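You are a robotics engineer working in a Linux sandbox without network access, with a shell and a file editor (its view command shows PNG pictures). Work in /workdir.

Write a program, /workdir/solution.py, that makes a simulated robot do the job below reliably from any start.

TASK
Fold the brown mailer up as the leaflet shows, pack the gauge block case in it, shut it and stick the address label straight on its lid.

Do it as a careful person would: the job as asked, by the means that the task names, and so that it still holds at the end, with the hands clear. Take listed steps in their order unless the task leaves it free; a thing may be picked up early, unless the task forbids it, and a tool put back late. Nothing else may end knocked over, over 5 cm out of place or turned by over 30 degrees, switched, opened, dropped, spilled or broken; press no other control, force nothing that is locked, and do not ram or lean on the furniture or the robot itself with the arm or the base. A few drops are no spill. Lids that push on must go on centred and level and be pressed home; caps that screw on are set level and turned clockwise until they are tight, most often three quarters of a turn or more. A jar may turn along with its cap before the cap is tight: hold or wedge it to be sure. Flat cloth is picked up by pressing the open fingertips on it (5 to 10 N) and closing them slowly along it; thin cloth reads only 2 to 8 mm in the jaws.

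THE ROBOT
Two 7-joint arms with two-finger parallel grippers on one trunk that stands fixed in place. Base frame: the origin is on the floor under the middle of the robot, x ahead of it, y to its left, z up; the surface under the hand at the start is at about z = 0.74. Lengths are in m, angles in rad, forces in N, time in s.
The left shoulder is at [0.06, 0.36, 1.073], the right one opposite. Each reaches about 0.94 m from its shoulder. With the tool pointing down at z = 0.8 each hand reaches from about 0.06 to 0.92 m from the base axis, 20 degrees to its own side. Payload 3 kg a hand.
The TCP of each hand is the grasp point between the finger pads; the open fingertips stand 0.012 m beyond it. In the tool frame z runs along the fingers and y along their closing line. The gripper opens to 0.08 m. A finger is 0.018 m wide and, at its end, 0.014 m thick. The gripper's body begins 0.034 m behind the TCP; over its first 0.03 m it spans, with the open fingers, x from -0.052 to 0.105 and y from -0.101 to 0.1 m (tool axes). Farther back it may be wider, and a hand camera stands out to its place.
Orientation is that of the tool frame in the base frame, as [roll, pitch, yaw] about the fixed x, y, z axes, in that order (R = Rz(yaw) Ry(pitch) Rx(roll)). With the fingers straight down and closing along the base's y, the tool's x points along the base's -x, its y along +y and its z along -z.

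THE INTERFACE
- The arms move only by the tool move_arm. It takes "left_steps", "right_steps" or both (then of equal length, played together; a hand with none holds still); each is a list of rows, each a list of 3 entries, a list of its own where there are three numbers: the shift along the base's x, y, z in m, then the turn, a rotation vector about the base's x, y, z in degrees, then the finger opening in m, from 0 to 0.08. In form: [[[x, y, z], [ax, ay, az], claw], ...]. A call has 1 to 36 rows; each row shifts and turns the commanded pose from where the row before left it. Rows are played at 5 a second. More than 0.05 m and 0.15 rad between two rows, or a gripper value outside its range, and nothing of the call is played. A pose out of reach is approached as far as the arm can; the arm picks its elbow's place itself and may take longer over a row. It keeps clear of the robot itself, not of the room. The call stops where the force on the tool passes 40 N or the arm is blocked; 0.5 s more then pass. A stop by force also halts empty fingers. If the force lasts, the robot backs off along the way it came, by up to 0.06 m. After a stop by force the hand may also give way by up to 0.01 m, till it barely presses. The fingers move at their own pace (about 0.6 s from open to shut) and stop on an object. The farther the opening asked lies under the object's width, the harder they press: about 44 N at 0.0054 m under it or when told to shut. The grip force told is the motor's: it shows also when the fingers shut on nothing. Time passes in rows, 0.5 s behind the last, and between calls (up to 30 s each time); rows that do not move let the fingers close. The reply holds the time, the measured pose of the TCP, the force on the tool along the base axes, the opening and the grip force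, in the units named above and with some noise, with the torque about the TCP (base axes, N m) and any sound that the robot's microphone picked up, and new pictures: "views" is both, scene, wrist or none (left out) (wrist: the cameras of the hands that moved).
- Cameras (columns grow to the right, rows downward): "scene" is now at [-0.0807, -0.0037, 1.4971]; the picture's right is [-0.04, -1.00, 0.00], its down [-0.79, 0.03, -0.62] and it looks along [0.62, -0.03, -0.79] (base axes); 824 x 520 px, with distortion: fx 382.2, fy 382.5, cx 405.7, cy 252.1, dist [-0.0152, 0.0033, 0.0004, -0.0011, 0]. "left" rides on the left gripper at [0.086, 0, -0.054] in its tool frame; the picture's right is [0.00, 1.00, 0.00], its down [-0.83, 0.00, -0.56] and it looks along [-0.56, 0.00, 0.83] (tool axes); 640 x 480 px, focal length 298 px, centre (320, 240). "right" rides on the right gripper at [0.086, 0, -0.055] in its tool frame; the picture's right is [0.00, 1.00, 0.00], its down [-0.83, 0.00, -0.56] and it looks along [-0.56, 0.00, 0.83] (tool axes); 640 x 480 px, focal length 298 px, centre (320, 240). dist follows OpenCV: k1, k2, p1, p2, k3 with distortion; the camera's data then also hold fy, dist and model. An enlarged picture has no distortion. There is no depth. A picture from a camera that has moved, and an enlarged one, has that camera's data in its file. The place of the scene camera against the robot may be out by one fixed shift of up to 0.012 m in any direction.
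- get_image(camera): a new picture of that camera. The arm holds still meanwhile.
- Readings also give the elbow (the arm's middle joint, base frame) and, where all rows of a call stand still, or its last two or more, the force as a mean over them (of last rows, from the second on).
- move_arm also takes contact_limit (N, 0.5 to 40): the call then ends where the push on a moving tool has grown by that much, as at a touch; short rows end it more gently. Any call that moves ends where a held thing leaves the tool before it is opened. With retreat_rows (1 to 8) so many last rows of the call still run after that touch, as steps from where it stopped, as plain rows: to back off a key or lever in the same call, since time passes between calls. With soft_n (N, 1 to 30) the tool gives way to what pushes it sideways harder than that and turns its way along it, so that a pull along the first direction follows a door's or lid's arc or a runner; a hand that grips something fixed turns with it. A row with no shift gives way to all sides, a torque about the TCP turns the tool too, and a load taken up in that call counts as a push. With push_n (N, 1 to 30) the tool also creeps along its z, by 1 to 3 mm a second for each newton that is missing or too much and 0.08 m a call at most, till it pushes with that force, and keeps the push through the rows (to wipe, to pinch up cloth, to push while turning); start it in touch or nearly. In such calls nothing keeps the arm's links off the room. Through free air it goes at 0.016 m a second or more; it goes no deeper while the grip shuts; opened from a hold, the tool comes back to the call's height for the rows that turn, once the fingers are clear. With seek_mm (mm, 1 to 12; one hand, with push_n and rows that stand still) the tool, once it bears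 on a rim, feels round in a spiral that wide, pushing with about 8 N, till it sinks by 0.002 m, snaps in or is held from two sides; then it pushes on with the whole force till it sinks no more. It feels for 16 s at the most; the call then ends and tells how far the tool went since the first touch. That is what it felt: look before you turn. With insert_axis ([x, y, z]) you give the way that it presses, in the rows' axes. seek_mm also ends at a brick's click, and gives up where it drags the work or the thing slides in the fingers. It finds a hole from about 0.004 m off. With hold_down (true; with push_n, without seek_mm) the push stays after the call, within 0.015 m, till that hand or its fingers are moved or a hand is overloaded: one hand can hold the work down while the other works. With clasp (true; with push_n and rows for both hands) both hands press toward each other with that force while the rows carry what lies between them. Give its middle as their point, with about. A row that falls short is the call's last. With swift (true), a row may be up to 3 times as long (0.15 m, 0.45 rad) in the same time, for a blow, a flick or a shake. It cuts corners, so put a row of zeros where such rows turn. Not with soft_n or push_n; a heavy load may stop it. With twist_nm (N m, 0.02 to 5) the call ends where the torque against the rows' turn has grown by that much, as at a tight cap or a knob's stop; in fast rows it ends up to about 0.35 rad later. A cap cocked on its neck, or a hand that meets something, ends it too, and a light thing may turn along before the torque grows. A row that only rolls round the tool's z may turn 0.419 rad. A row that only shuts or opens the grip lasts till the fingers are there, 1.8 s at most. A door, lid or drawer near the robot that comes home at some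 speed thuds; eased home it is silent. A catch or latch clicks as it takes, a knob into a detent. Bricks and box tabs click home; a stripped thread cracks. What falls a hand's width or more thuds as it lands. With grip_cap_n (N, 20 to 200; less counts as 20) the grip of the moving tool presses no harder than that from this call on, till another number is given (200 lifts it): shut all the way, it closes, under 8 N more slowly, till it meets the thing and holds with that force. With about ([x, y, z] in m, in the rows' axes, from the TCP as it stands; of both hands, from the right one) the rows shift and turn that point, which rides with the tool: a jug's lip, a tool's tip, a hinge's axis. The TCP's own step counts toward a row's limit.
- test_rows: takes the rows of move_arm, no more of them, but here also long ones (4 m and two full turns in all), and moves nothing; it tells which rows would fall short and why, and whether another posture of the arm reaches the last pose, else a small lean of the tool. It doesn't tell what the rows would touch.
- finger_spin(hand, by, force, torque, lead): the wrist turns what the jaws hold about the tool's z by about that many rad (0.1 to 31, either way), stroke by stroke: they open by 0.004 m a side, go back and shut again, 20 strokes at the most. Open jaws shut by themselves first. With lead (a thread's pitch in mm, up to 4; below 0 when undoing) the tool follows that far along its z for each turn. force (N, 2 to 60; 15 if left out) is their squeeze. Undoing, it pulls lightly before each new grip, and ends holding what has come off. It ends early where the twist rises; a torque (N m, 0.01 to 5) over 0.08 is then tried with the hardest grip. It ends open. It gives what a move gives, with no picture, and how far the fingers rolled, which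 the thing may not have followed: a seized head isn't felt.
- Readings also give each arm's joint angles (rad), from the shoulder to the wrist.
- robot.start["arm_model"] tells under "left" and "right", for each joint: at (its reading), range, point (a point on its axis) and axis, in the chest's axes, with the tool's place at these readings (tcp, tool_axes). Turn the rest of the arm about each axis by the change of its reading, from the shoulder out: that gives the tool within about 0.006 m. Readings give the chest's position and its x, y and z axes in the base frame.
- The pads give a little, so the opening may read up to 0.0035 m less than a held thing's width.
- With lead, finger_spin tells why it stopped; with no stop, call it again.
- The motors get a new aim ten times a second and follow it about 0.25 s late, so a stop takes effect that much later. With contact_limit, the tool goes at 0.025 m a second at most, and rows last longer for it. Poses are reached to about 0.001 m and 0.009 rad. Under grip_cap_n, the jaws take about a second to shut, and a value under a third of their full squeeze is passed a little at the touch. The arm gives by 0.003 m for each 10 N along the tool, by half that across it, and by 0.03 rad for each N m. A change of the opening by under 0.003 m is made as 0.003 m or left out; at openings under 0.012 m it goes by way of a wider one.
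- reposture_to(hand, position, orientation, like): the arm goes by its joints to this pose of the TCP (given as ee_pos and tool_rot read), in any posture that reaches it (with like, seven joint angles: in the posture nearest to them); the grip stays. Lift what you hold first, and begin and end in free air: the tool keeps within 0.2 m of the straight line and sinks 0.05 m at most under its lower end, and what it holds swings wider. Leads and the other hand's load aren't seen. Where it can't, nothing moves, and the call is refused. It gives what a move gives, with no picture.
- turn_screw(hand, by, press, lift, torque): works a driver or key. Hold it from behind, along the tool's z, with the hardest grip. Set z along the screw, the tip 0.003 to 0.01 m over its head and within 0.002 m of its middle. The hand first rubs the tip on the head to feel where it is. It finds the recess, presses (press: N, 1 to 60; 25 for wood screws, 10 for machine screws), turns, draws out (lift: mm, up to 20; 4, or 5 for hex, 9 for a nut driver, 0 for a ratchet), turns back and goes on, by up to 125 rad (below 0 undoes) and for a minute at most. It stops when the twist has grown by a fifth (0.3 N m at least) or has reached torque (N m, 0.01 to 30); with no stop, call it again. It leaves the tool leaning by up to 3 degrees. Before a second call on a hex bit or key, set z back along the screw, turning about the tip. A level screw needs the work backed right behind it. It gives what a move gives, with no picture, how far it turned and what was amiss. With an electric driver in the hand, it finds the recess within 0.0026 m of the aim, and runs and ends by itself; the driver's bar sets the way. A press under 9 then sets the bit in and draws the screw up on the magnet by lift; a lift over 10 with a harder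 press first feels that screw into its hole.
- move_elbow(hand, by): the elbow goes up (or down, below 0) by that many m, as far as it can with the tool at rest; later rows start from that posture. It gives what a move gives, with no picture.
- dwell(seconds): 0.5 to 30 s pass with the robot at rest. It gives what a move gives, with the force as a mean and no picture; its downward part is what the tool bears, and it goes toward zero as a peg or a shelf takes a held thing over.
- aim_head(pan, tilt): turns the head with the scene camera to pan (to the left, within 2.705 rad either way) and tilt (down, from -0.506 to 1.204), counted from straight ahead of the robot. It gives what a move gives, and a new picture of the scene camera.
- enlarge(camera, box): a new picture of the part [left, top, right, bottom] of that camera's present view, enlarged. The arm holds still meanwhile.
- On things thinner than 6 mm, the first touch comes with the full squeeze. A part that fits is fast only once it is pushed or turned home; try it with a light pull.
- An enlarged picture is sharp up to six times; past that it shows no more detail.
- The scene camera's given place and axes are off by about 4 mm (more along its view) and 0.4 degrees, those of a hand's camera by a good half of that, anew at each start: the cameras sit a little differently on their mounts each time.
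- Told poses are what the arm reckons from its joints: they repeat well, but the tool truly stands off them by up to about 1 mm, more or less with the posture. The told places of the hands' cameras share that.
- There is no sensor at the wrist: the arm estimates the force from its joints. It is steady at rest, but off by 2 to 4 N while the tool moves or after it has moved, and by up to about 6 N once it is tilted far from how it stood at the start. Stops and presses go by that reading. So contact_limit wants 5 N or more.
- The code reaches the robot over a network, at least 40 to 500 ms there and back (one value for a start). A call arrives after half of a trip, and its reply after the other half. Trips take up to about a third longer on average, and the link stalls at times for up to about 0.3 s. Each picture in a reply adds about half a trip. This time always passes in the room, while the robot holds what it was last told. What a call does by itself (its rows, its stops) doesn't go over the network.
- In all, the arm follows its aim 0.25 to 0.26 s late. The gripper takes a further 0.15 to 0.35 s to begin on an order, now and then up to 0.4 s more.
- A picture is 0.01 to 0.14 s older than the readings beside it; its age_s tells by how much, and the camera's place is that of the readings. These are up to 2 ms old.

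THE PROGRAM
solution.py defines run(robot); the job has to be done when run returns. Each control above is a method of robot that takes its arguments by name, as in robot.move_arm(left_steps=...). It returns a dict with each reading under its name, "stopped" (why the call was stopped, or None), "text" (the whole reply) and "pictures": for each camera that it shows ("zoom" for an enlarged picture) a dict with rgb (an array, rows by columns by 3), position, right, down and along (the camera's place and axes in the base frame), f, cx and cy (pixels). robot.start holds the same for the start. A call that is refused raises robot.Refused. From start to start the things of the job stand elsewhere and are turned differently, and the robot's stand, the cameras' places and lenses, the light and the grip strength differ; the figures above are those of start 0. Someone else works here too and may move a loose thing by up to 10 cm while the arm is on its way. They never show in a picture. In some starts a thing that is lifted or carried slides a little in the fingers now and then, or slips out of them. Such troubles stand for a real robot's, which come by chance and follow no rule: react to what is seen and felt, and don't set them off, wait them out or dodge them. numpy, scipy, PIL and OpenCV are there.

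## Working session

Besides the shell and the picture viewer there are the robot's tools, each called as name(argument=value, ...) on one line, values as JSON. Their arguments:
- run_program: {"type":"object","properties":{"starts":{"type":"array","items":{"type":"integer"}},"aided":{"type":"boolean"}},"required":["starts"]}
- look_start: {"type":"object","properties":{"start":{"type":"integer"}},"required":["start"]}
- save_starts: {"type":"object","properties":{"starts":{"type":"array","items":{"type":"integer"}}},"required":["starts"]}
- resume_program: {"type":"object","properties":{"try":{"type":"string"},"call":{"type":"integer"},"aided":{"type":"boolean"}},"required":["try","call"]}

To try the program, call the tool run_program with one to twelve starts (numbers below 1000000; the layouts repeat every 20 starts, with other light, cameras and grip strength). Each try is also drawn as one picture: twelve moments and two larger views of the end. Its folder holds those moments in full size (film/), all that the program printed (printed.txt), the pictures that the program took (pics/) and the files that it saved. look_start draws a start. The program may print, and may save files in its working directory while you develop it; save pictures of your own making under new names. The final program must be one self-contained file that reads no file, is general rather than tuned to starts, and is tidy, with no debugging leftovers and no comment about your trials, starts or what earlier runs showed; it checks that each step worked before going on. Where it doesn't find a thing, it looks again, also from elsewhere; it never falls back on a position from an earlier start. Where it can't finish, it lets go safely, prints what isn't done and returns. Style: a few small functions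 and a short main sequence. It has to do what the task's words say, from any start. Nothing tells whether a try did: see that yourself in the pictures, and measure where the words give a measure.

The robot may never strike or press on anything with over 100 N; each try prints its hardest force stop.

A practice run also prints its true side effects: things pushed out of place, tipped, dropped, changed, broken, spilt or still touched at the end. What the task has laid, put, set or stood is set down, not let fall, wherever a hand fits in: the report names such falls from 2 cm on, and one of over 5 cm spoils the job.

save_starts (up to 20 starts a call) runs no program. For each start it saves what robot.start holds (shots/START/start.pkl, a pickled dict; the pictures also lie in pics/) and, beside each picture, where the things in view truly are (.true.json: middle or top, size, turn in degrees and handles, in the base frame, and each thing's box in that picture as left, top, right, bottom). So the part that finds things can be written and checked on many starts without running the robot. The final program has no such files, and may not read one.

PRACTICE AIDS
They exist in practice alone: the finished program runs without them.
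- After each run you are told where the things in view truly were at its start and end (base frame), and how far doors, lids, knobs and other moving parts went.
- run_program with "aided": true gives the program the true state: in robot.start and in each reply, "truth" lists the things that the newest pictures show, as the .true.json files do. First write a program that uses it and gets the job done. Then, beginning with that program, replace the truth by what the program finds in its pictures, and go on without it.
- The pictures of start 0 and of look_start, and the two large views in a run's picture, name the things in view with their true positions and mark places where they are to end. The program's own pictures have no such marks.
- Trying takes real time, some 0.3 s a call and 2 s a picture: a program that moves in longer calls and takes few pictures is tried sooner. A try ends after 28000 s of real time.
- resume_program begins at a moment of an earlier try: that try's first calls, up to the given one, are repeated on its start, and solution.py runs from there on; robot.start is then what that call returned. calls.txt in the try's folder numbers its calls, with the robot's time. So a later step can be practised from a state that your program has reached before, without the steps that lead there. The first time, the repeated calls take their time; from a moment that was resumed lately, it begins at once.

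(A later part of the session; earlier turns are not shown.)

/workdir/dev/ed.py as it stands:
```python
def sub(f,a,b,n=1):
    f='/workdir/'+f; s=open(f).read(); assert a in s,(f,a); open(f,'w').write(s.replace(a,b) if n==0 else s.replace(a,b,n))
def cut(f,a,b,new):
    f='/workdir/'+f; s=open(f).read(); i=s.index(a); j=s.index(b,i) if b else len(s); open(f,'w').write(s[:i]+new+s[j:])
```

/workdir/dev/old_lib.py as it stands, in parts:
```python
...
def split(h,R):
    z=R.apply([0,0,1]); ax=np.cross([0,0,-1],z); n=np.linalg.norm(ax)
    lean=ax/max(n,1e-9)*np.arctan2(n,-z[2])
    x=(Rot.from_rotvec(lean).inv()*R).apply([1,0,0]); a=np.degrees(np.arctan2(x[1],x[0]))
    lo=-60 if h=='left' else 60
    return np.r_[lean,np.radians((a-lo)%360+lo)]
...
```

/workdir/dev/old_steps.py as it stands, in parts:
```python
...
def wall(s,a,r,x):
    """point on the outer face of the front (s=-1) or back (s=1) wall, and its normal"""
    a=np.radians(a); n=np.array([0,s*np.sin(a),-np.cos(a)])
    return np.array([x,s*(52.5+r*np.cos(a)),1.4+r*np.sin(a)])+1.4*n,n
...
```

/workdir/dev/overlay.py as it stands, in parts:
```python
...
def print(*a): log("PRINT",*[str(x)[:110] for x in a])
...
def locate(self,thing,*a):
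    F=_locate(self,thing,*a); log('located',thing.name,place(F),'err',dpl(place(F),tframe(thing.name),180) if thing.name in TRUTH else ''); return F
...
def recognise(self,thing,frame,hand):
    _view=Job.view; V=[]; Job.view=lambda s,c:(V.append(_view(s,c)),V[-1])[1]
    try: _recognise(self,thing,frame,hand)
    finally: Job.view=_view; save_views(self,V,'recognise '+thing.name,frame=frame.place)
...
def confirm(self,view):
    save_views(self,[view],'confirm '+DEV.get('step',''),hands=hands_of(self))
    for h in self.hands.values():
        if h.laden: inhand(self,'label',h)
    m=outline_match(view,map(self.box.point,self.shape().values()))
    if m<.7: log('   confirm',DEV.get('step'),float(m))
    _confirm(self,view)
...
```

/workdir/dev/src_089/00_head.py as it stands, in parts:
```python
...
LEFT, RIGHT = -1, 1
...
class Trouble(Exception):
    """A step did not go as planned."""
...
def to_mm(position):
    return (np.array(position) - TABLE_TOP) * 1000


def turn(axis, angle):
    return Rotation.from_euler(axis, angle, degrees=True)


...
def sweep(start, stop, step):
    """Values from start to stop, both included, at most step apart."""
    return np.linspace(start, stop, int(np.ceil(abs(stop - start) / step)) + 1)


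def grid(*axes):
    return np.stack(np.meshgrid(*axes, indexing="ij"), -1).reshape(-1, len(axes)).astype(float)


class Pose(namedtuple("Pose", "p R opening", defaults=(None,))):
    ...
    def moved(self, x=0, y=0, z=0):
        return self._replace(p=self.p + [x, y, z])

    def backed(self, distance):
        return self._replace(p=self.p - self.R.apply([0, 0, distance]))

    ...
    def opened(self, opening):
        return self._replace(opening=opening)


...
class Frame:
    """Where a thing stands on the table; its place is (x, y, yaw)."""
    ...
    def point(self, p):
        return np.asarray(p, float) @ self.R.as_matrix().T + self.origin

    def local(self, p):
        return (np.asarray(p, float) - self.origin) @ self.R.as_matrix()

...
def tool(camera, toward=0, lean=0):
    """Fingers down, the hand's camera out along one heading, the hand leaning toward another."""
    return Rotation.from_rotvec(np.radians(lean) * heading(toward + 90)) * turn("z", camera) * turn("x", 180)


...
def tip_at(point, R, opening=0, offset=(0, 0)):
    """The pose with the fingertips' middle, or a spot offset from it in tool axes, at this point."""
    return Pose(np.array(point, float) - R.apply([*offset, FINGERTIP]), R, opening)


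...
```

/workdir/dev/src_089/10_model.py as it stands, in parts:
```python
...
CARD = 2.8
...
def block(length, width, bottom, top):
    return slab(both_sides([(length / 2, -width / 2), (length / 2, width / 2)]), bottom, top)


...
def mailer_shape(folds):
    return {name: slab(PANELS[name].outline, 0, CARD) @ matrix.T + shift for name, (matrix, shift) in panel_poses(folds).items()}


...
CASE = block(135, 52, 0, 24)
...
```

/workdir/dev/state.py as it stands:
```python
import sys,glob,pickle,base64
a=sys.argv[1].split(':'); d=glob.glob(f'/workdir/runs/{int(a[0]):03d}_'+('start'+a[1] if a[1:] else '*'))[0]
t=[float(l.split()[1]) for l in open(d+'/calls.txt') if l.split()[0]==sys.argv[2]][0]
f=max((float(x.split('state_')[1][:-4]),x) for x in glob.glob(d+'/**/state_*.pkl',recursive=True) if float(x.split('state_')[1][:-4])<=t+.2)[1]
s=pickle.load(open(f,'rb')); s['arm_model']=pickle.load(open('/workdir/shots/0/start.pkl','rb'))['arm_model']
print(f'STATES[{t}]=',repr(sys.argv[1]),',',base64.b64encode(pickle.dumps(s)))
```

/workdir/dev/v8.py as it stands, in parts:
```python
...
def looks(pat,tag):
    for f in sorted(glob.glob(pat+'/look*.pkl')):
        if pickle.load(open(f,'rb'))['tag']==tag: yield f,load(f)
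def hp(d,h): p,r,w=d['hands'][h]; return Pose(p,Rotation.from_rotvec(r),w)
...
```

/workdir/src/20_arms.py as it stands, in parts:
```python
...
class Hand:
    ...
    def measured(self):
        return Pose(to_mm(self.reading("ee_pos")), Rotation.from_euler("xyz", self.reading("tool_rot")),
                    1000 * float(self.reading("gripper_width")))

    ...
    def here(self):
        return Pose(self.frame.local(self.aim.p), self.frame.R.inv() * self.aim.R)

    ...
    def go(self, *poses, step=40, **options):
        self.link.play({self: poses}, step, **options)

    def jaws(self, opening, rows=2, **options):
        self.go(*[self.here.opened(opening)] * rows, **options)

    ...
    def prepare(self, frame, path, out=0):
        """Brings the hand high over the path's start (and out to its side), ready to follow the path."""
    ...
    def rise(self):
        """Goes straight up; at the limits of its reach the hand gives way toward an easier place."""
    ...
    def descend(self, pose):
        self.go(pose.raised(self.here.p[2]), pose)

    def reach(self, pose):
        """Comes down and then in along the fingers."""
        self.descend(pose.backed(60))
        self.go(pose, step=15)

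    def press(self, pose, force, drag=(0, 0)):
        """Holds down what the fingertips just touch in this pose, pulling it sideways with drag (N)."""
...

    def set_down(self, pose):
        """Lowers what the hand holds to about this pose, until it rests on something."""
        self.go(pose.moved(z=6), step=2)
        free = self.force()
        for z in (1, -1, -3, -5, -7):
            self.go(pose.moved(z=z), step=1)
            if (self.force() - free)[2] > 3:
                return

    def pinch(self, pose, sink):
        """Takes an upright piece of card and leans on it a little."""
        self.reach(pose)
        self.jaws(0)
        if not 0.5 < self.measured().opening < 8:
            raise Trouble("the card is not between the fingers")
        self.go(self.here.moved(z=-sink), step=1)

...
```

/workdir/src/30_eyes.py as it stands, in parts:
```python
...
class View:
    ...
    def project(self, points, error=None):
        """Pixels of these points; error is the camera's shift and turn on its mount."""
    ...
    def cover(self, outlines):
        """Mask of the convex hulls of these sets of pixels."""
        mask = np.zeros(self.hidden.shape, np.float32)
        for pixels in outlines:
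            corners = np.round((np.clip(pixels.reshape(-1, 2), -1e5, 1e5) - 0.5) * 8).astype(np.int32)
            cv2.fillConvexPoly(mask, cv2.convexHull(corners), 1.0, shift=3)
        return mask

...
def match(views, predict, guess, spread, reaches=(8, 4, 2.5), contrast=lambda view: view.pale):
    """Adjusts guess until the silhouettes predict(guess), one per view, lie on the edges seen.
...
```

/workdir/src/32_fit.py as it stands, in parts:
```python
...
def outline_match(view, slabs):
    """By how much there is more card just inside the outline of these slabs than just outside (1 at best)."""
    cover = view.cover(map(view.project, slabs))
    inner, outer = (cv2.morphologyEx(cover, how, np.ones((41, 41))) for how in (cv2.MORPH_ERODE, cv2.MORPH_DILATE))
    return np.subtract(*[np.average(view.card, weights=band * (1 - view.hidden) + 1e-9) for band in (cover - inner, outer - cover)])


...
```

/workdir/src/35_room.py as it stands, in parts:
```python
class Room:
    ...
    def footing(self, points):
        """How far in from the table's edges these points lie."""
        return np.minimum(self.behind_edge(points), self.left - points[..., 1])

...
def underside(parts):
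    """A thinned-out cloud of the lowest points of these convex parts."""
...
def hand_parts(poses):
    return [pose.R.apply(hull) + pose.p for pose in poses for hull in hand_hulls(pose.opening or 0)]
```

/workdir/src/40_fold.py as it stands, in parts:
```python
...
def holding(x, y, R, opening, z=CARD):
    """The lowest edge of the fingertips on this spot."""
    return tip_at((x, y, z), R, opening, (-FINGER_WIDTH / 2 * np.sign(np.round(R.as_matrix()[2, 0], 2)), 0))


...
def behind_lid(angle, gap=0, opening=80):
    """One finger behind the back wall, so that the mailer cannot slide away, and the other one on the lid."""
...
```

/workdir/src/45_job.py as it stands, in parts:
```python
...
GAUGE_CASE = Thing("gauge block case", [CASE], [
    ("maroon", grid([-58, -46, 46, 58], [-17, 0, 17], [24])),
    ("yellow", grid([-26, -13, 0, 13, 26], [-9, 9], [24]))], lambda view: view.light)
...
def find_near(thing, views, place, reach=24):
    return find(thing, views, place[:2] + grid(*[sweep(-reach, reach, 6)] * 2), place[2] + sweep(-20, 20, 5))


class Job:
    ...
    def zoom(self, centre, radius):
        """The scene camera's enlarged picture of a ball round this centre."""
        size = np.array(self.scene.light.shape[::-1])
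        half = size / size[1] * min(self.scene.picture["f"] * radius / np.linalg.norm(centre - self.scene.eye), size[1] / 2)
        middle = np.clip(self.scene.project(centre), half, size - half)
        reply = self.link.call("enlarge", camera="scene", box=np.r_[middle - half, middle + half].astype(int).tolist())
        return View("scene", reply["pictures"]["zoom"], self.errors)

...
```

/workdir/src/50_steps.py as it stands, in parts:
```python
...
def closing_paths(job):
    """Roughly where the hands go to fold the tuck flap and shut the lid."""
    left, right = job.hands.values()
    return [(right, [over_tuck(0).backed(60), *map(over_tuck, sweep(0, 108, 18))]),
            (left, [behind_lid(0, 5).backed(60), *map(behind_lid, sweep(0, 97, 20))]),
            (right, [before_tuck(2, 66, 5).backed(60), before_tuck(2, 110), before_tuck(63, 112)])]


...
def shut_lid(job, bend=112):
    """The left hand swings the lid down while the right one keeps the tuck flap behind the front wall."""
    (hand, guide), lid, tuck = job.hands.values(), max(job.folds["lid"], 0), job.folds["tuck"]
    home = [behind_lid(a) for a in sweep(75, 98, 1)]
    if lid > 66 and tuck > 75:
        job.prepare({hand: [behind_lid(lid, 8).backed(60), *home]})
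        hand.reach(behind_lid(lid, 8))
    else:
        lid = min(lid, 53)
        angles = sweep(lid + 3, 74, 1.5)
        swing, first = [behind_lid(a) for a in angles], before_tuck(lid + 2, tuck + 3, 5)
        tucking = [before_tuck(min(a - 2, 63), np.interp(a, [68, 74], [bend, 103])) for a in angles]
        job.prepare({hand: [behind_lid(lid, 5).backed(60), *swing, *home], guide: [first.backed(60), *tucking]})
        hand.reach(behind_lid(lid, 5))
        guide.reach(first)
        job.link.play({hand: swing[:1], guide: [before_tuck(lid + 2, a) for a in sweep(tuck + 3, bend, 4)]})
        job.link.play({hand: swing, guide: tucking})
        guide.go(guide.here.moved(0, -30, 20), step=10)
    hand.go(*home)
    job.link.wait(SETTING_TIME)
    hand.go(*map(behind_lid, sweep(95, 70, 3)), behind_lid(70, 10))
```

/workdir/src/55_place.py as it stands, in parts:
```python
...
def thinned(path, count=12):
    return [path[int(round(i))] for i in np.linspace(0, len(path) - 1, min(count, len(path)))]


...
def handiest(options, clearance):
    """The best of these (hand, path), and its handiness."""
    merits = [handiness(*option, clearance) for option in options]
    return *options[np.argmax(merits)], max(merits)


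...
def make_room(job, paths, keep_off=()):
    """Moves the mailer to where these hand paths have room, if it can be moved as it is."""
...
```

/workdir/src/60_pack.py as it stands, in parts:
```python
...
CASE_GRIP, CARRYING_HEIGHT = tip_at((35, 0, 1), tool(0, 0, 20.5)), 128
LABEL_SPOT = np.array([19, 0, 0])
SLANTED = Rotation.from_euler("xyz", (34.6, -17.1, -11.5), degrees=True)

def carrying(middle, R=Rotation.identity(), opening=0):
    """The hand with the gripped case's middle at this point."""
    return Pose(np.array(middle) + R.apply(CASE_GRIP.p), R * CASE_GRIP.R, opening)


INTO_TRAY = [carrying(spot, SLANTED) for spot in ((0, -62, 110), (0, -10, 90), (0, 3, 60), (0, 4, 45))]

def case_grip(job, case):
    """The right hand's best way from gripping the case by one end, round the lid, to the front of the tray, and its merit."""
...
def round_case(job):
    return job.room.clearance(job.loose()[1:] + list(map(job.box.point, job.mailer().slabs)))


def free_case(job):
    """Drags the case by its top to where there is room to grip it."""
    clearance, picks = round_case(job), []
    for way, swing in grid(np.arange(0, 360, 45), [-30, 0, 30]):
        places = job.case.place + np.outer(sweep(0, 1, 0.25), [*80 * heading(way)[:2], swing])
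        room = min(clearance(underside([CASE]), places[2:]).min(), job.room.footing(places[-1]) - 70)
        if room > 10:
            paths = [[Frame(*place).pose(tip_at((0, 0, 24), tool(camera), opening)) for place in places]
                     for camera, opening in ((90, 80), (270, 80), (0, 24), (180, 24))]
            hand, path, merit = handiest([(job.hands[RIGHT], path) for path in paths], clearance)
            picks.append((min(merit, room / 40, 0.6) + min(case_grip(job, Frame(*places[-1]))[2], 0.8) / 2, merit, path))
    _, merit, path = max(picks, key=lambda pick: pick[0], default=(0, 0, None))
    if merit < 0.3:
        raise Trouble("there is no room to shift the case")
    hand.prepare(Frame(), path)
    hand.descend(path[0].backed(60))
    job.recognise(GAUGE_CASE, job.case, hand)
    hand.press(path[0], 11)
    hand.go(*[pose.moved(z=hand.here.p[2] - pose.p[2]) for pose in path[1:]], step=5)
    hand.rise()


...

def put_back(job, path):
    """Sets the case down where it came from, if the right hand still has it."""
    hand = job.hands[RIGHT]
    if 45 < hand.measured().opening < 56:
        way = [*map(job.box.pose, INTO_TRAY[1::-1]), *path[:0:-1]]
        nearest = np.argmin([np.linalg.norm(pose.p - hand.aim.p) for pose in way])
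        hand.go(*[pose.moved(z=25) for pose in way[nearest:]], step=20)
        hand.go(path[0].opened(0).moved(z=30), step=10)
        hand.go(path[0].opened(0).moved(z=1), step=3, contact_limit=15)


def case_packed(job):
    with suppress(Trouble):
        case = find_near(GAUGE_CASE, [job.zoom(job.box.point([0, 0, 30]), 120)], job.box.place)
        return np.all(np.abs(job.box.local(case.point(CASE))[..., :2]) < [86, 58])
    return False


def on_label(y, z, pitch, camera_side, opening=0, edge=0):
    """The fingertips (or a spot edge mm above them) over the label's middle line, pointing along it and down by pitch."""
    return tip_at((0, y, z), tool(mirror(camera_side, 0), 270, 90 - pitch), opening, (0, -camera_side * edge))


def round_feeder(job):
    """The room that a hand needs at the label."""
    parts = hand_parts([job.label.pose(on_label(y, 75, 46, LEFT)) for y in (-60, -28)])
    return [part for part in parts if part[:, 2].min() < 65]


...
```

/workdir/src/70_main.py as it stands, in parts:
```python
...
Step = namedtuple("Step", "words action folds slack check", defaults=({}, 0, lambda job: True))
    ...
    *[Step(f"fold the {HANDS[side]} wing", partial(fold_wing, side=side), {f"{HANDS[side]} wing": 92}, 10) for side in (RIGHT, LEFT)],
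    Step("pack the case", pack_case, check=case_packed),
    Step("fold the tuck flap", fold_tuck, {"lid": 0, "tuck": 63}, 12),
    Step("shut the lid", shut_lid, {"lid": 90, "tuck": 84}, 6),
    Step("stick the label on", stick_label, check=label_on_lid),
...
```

View /workdir/dev/m.png

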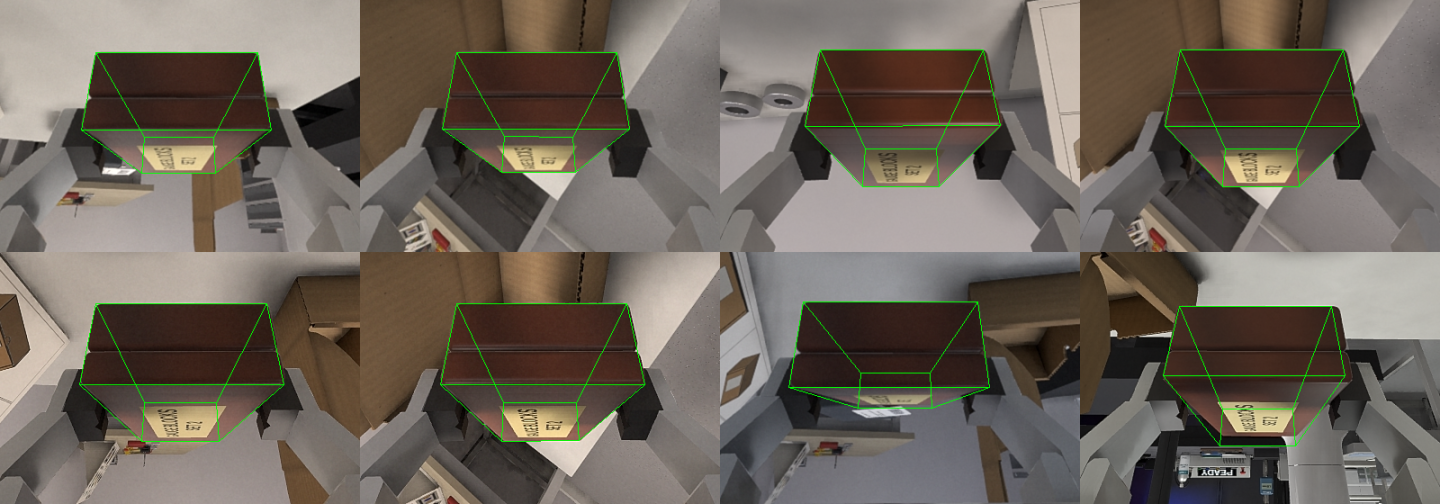

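```bash
cd /workdir; python3 - <<'E'
import sys; sys.path.insert(0,'dev')
from ed import *
cut('src/20_arms.py','    def set_down','    def pinch','')
sub('src/60_pack.py','(34.6, -17.1, -11.5)','(34.6, -18.3, -11.5)')
sub('src/60_pack.py','((0, -62, 110), (0, -10, 90), (0, 3, 60), (0, 4, 45))','((0, -62, 125), (0, -10, 105), (-1, 3, 60), (-2, 4, 44))')
cut('src/60_pack.py','def free_case','def put_back','''def case_drags(job, clearance):
    """Straight ways across the table, shortest first, that end where the hand fits round the case."""
    shifts = grid(sweep(-280, 280, 35), sweep(-280, 280, 35), sweep(-60, 60, 30))
    shifts = shifts[np.argsort(np.linalg.norm(shifts, axis=1))][1:]
    ways = job.case.place + sweep(0, 1, 0.125)[:, None] * shifts[:, None]
    gaps, hand = clearance(underside([CASE]), ways), underside(hand_parts([carrying((0, 0, 12), opening=80)]))
    passable = (gaps >= np.minimum(gaps[:, :1], 15) - 2).all(1) & (job.room.footing(ways[:, -1]) > 70)
    return ways[passable & (np.maximum(*[clearance(hand, ways[:, -1] + [0, 0, yaw]) for yaw in (0, 180)]) > 14)]


def free_case(job):
    """Drags the case by its top to where there is room to grip it."""
    clearance, hand, best = round_case(job), job.hands[RIGHT], (0.25, None)
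    ways = case_drags(job, clearance)
    for way in thinned(ways, 70):
        merit = case_grip(job, Frame(*way[-1]))[2]
        if merit > best[0]:
            _, path, ease = handiest([(hand, [Frame(*place).pose(tip_at((0, 0, 24), tool(camera), opening)) for place in way])
                                      for camera, opening in ((90, 80), (270, 80), (0, 24), (180, 24))], clearance)
            best = max(best, (min(merit, ease + 0.15), path), key=lambda pick: pick[0])
        if best[0] > 0.65:
            break
    path = best[1]
    if path is None:
        raise Trouble("there is no room to shift the case")
    hand.prepare(Frame(), path)
    hand.descend(path[0].backed(60))
    job.recognise(GAUGE_CASE, job.case, hand)
    hand.press(path[0], 11)
    hand.go(*[pose.moved(z=hand.here.p[2] - pose.p[2]) for pose in path[1:]], step=5)
    hand.rise()


def grip_slide(view, hand):
    """How far the case has slid along itself in the fingers; it is then hidden in the view."""
    pose, ends = hand.measured(), block(51, 23, -67.5, 67.5)[..., [2, 0, 1]] + [0, 0, 12]

    def predict(slide):
        corners = turn("y", slide[2]).apply(np.r_[CASE, ends].reshape(-1, 3) - [35, 0, 12]) + [35 + slide[0], slide[3], slide[1]]
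        return [list(view.project(pose.p + (pose.R * CASE_GRIP.R.inv()).apply(corners - CASE_GRIP.p)).reshape(2, 4, 2, 2))]

    slide, share = match([view], predict, np.zeros(4), [6, 3, 5, 1], (30, 14, 6), lambda view: view.light - 1.5 * view.warm)
    if share < 0.35 or np.abs(slide / [14, 8, 9, 5]).max() > 1:
        raise Trouble("the case has slid in the fingers")
    view.hidden = np.maximum(view.hidden, cv2.dilate(view.cover(predict(slide)[0]), np.ones((15, 15))))
    return slide[0]


def take_case(job):
    """Gets the right hand round the case; gives the way from there to the front of the tray."""
    for enough in (0.55, 0.45, 0.35, 0.3):
        job.case = job.locate(GAUGE_CASE)
        hand, path, merit = case_grip(job, job.case)
        if merit > enough:
            break
        free_case(job)
    else:
        raise Trouble("there is no room to grip the case")
    hand.prepare(Frame(), path + [job.box.pose(pose) for pose in INTO_TRAY])
    hand.descend(path[0].backed(60))
    job.recognise(GAUGE_CASE, job.case, hand)
    hand.reach(path[0])
    return path


def pack_case(job):
    """Lowers the case slantwise, so that the hand fits in beside the lid, and lets go once it is on the floor."""
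    right = job.hands[RIGHT]
    make_room(job, [(right, [carrying((0, -130, CARRYING_HEIGHT)), *INTO_TRAY]), *closing_paths(job)],
              [job.case.point(block(330, 220, 0, 200)), *round_feeder(job)])
    path = take_case(job)
    right.jaws(0, 3)
    if not 45 < right.measured().opening < 56:
        raise Trouble("the case is not between the fingers")
    try:
        right.go(path[1], step=15)
        grip_slide(job.view(right.name), right)
        right.go(*path[2:], job.box.pose(INTO_TRAY[0]), step=20)
        view = job.view(right.name)
        along = grip_slide(view, right)
        job.confirm(view)
        inward = [job.box.pose(pose.moved(x=-along)) for pose in INTO_TRAY]
        right.go(*inward[:2], step=20)
        right.go(inward[2], step=5)
        right.go(inward[3], step=2)
    except Trouble:
        put_back(job, path)
        raise
    right.jaws(58, 4)
    right.go(inward[1].opened(58), job.box.pose(carrying((0, -100, 160), SLANTED, 58)), step=10)


''')
cut('src/60_pack.py','def case_packed','def on_label','''def case_in_tray(job):
    """Where the case lies on the mailer's floor; None if it is not there."""
    with suppress(Trouble):
        case = find_near(GAUGE_CASE, [job.zoom(job.box.point([0, 0, 30]), 120)], job.box.place)
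        if np.all(np.abs(job.box.local(case.point(CASE))[..., :2]) < [88, 60]):
            return Frame(*job.box.local(case.origin)[:2])


def case_centred(job):
    case = case_in_tray(job)
    return case and abs(case.origin[0]) < 4.5


def centre_case(job):
    """Makes way for the lid's wings: one finger draws the case toward the other, which is outside a side wall."""
    case, hand = case_in_tray(job), job.hands[RIGHT]
    if not case or abs(case.origin[0]) < 4:
        return
    (off, y, _), side = case.origin, -np.sign(case.origin[0])

    def astride(wall, opening):
        return holding(side * (wall - opening / 2), y - 4, tool(270, 270, 33), opening, CARD + 24)

    job.prepare({hand: [astride(93, 80).backed(90), astride(93, 80)]})
    hand.reach(astride(93, 80).backed(8))
    hand.go(astride(89.5, 80).moved(z=4), step=1)
    hand.press(astride(89.5, 80), 15)
    for opening in sweep(80, 78.5 - abs(off), 4)[1:]:
        hand.go(*[hand.here.moved(x=side * (hand.aim.opening - opening) / 2).opened(opening)] * 3)
    hand.go(hand.here.moved(z=8), step=2)
    hand.jaws(80)
    hand.go(hand.here.backed(90), step=15)


''')
sub('src/70_main.py','''    Step("pack the case", pack_case, check=case_packed),
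''','''    Step("pack the case", pack_case, check=case_in_tray),
    Step("centre the case", centre_case, check=case_centred),
''')
sub('src/50_steps.py','home = [behind_lid(a) for a in sweep(75, 98, 1)]','home = [behind_lid(a) for a in sweep(75, 102, 1)]')
sub('src/50_steps.py','*map(behind_lid, sweep(95, 70, 3))','*map(behind_lid, sweep(99, 70, 3))')
sub('src/70_main.py','Step("shut the lid", shut_lid, {"lid": 90, "tuck": 84}, 6)','Step("shut the lid", shut_lid, {"lid": 90, "tuck": 84}, 6)')
E
cat > dev/v15.py <<'E'
exec(open("/workdir/dev/v8.py").read().split("\nif __name__")[0])
E=[]
for run in sorted(glob.glob('/workdir/runs/090*')+glob.glob('/workdir/runs/088*')):
    for k,(f,d) in enumerate(looks(run,'slide')):
        view=d['V'][0]; pose=hp(d,'right'); T=d['truth']['gauge block case']
        true=(pose.R*CASE_GRIP.R.inv()).inv().apply(to_mm(T['centre'])-pose.p)+CASE_GRIP.p
        class H: measured=staticmethod(lambda:pose)
        S=list(map(Frame(*d['box']).point,mailer_shape(d['folds']).values())); m0=outline_match(view,S)
        try: E.append(grip_slide(view,H)-true[0])
        except Trouble: print('trouble',run[-2:],true.round(1)); continue
        if Frame(*d['box']).local(pose.p)[2]>140 and abs(Frame(*d['box']).local(pose.p)[0])<50 or run[-2:]=='80' or k%2: print(run[-2:],'%.2f>%.2f'%(m0,outline_match(view,S)),end='  ')
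print(np.round(E,1).tolist())
E
timeout 580 python3 dev/v15.py
```

```text
61 0.74>0.94  62 0.68>0.87  69 0.70>0.93  71 0.75>0.95  trouble 72 [ 4.6 -0.3 -9.4]
72 0.70>0.90  73 0.76>0.94  74 0.76>0.94  75 0.71>0.96  76 0.70>0.93  79 0.71>0.93  80 0.81>0.89  84 0.73>0.95  85 0.70>0.87  86 0.70>0.90  87 0.69>0.85  88 0.78>0.95  90 0.75>0.94  91 0.67>0.89  97 0.69>0.88  98 0.69>0.78  98 0.64>0.79  [-0.5, -0.5, -1.9, -1.3, 0.2, -2.2, 0.8, -2.9, -2.9, -2.3, -1.4, 0.4, -1.4, -3.4, -6.0, -2.5, -1.5, -2.6, -1.6, -0.3, -0.7, -3.9, -2.4, -2.4, -2.1, -2.7, -5.9, -3.8, -1.0, -3.2, -5.6, -4.2, -2.4, -4.1, -2.3, -1.9, -6.0, -2.5, -2.4, -2.1, -0.6, -3.1]
```

```bash
cd /workdir && wc -l src/*.py && ls dev && cat dev/mk.sh dev/log.sh dev/bad.sh
```

```text
  124 src/00_head.py
  106 src/10_model.py
  205 src/20_arms.py
  126 src/30_eyes.py
   91 src/32_fit.py
   80 src/35_room.py
  128 src/40_fold.py
  181 src/45_job.py
  199 src/50_steps.py
  154 src/55_place.py
  266 src/60_pack.py
   77 src/70_main.py
 1737 total
arm.py
bad.sh
blank.png
blank_raw.png
e1.py
e10.py
e11.py
e2.py
e3.py
e4.py
e5.py
e6.py
e7.py
e8.py
e9.py
ed.py
ev1.py
f1.out
f1.py
f10.py
f2.out
f2.py
f3.py
f4.py
f5.py
f6.py
f7.out
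f7.py
f8.py
f9.py
fake.out
fake.py
g1.py
g2.py
geo.py
hand.py
layouts.py
list.py
list2.py
lk.py
log.sh
m.png
m0.png
m1.png
m2.py
m3.py
map.py
mk.sh
mont.py
old_lib.py
old_steps.py
overlay.py
packopt.py
packopt2.py
rect.py
show.py
src_079
src_084
src_087
src_089
st.py
state.py
tmp.py
v1.py
v10.py
v11.py
v12.py
v13.py
v14.py
v15.py
v2.py
v3.py
v4.py
v5.py
v6.py
v7.py
v8.py
v9.py
vv.py
why.py
#!/bin/bash
# mk.sh [run:start call]...: solution.py = sources + overlay + stdin; embeds the states saved at or before those calls (picked by clock in resume)
cd /workdir; { cat src/*.py dev/overlay.py; echo "STATES={}"; while [ -n "$1" ]; do python3 dev/state.py $1 $2; shift; shift; done; cat -; } > solution.py; python3 -m py_compile solution.py
#!/bin/bash
cd /workdir; d=${2:-$(ls -dt runs/* | head -1)}; date +%T; python3 - $d ${1:-220} <<'P'
import sys,re,glob
d=sys.argv[1]; C=[(int(l.split()[0]),float(l.split()[1])) for l in open(d+'/calls.txt') if l[0].isdigit()]
for l in open(glob.glob(d+'/**/log.txt',recursive=True)[0]):
    l=re.sub(r'@([\d.]+)',lambda m:'#%d'%min(C,key=lambda c:abs(c[1]-float(m[1])))[0],l.rstrip())
    print(re.sub(r' +',' ',l)[:int(sys.argv[2])])
P
#!/bin/bash
# bad.sh run width starts...: only the unusual lines
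r=$1; w=$2; shift; shift; for s in "$@"; do echo == $s; dev/log.sh 400 runs/${r}_start$s | tail -n +2 | grep -v "^calib\|^located\|^ *\^\|^ *~\|^ File\|^$" | grep -v -E "^#[0-9]+ (raise|crease|fold (right|left) (back|front)).*err \[[^]]*\] F [0-9]+$" | sed 's/Trying to //; s/\.\([] ]\)/\1/g' | cut -c1-$w; done
```

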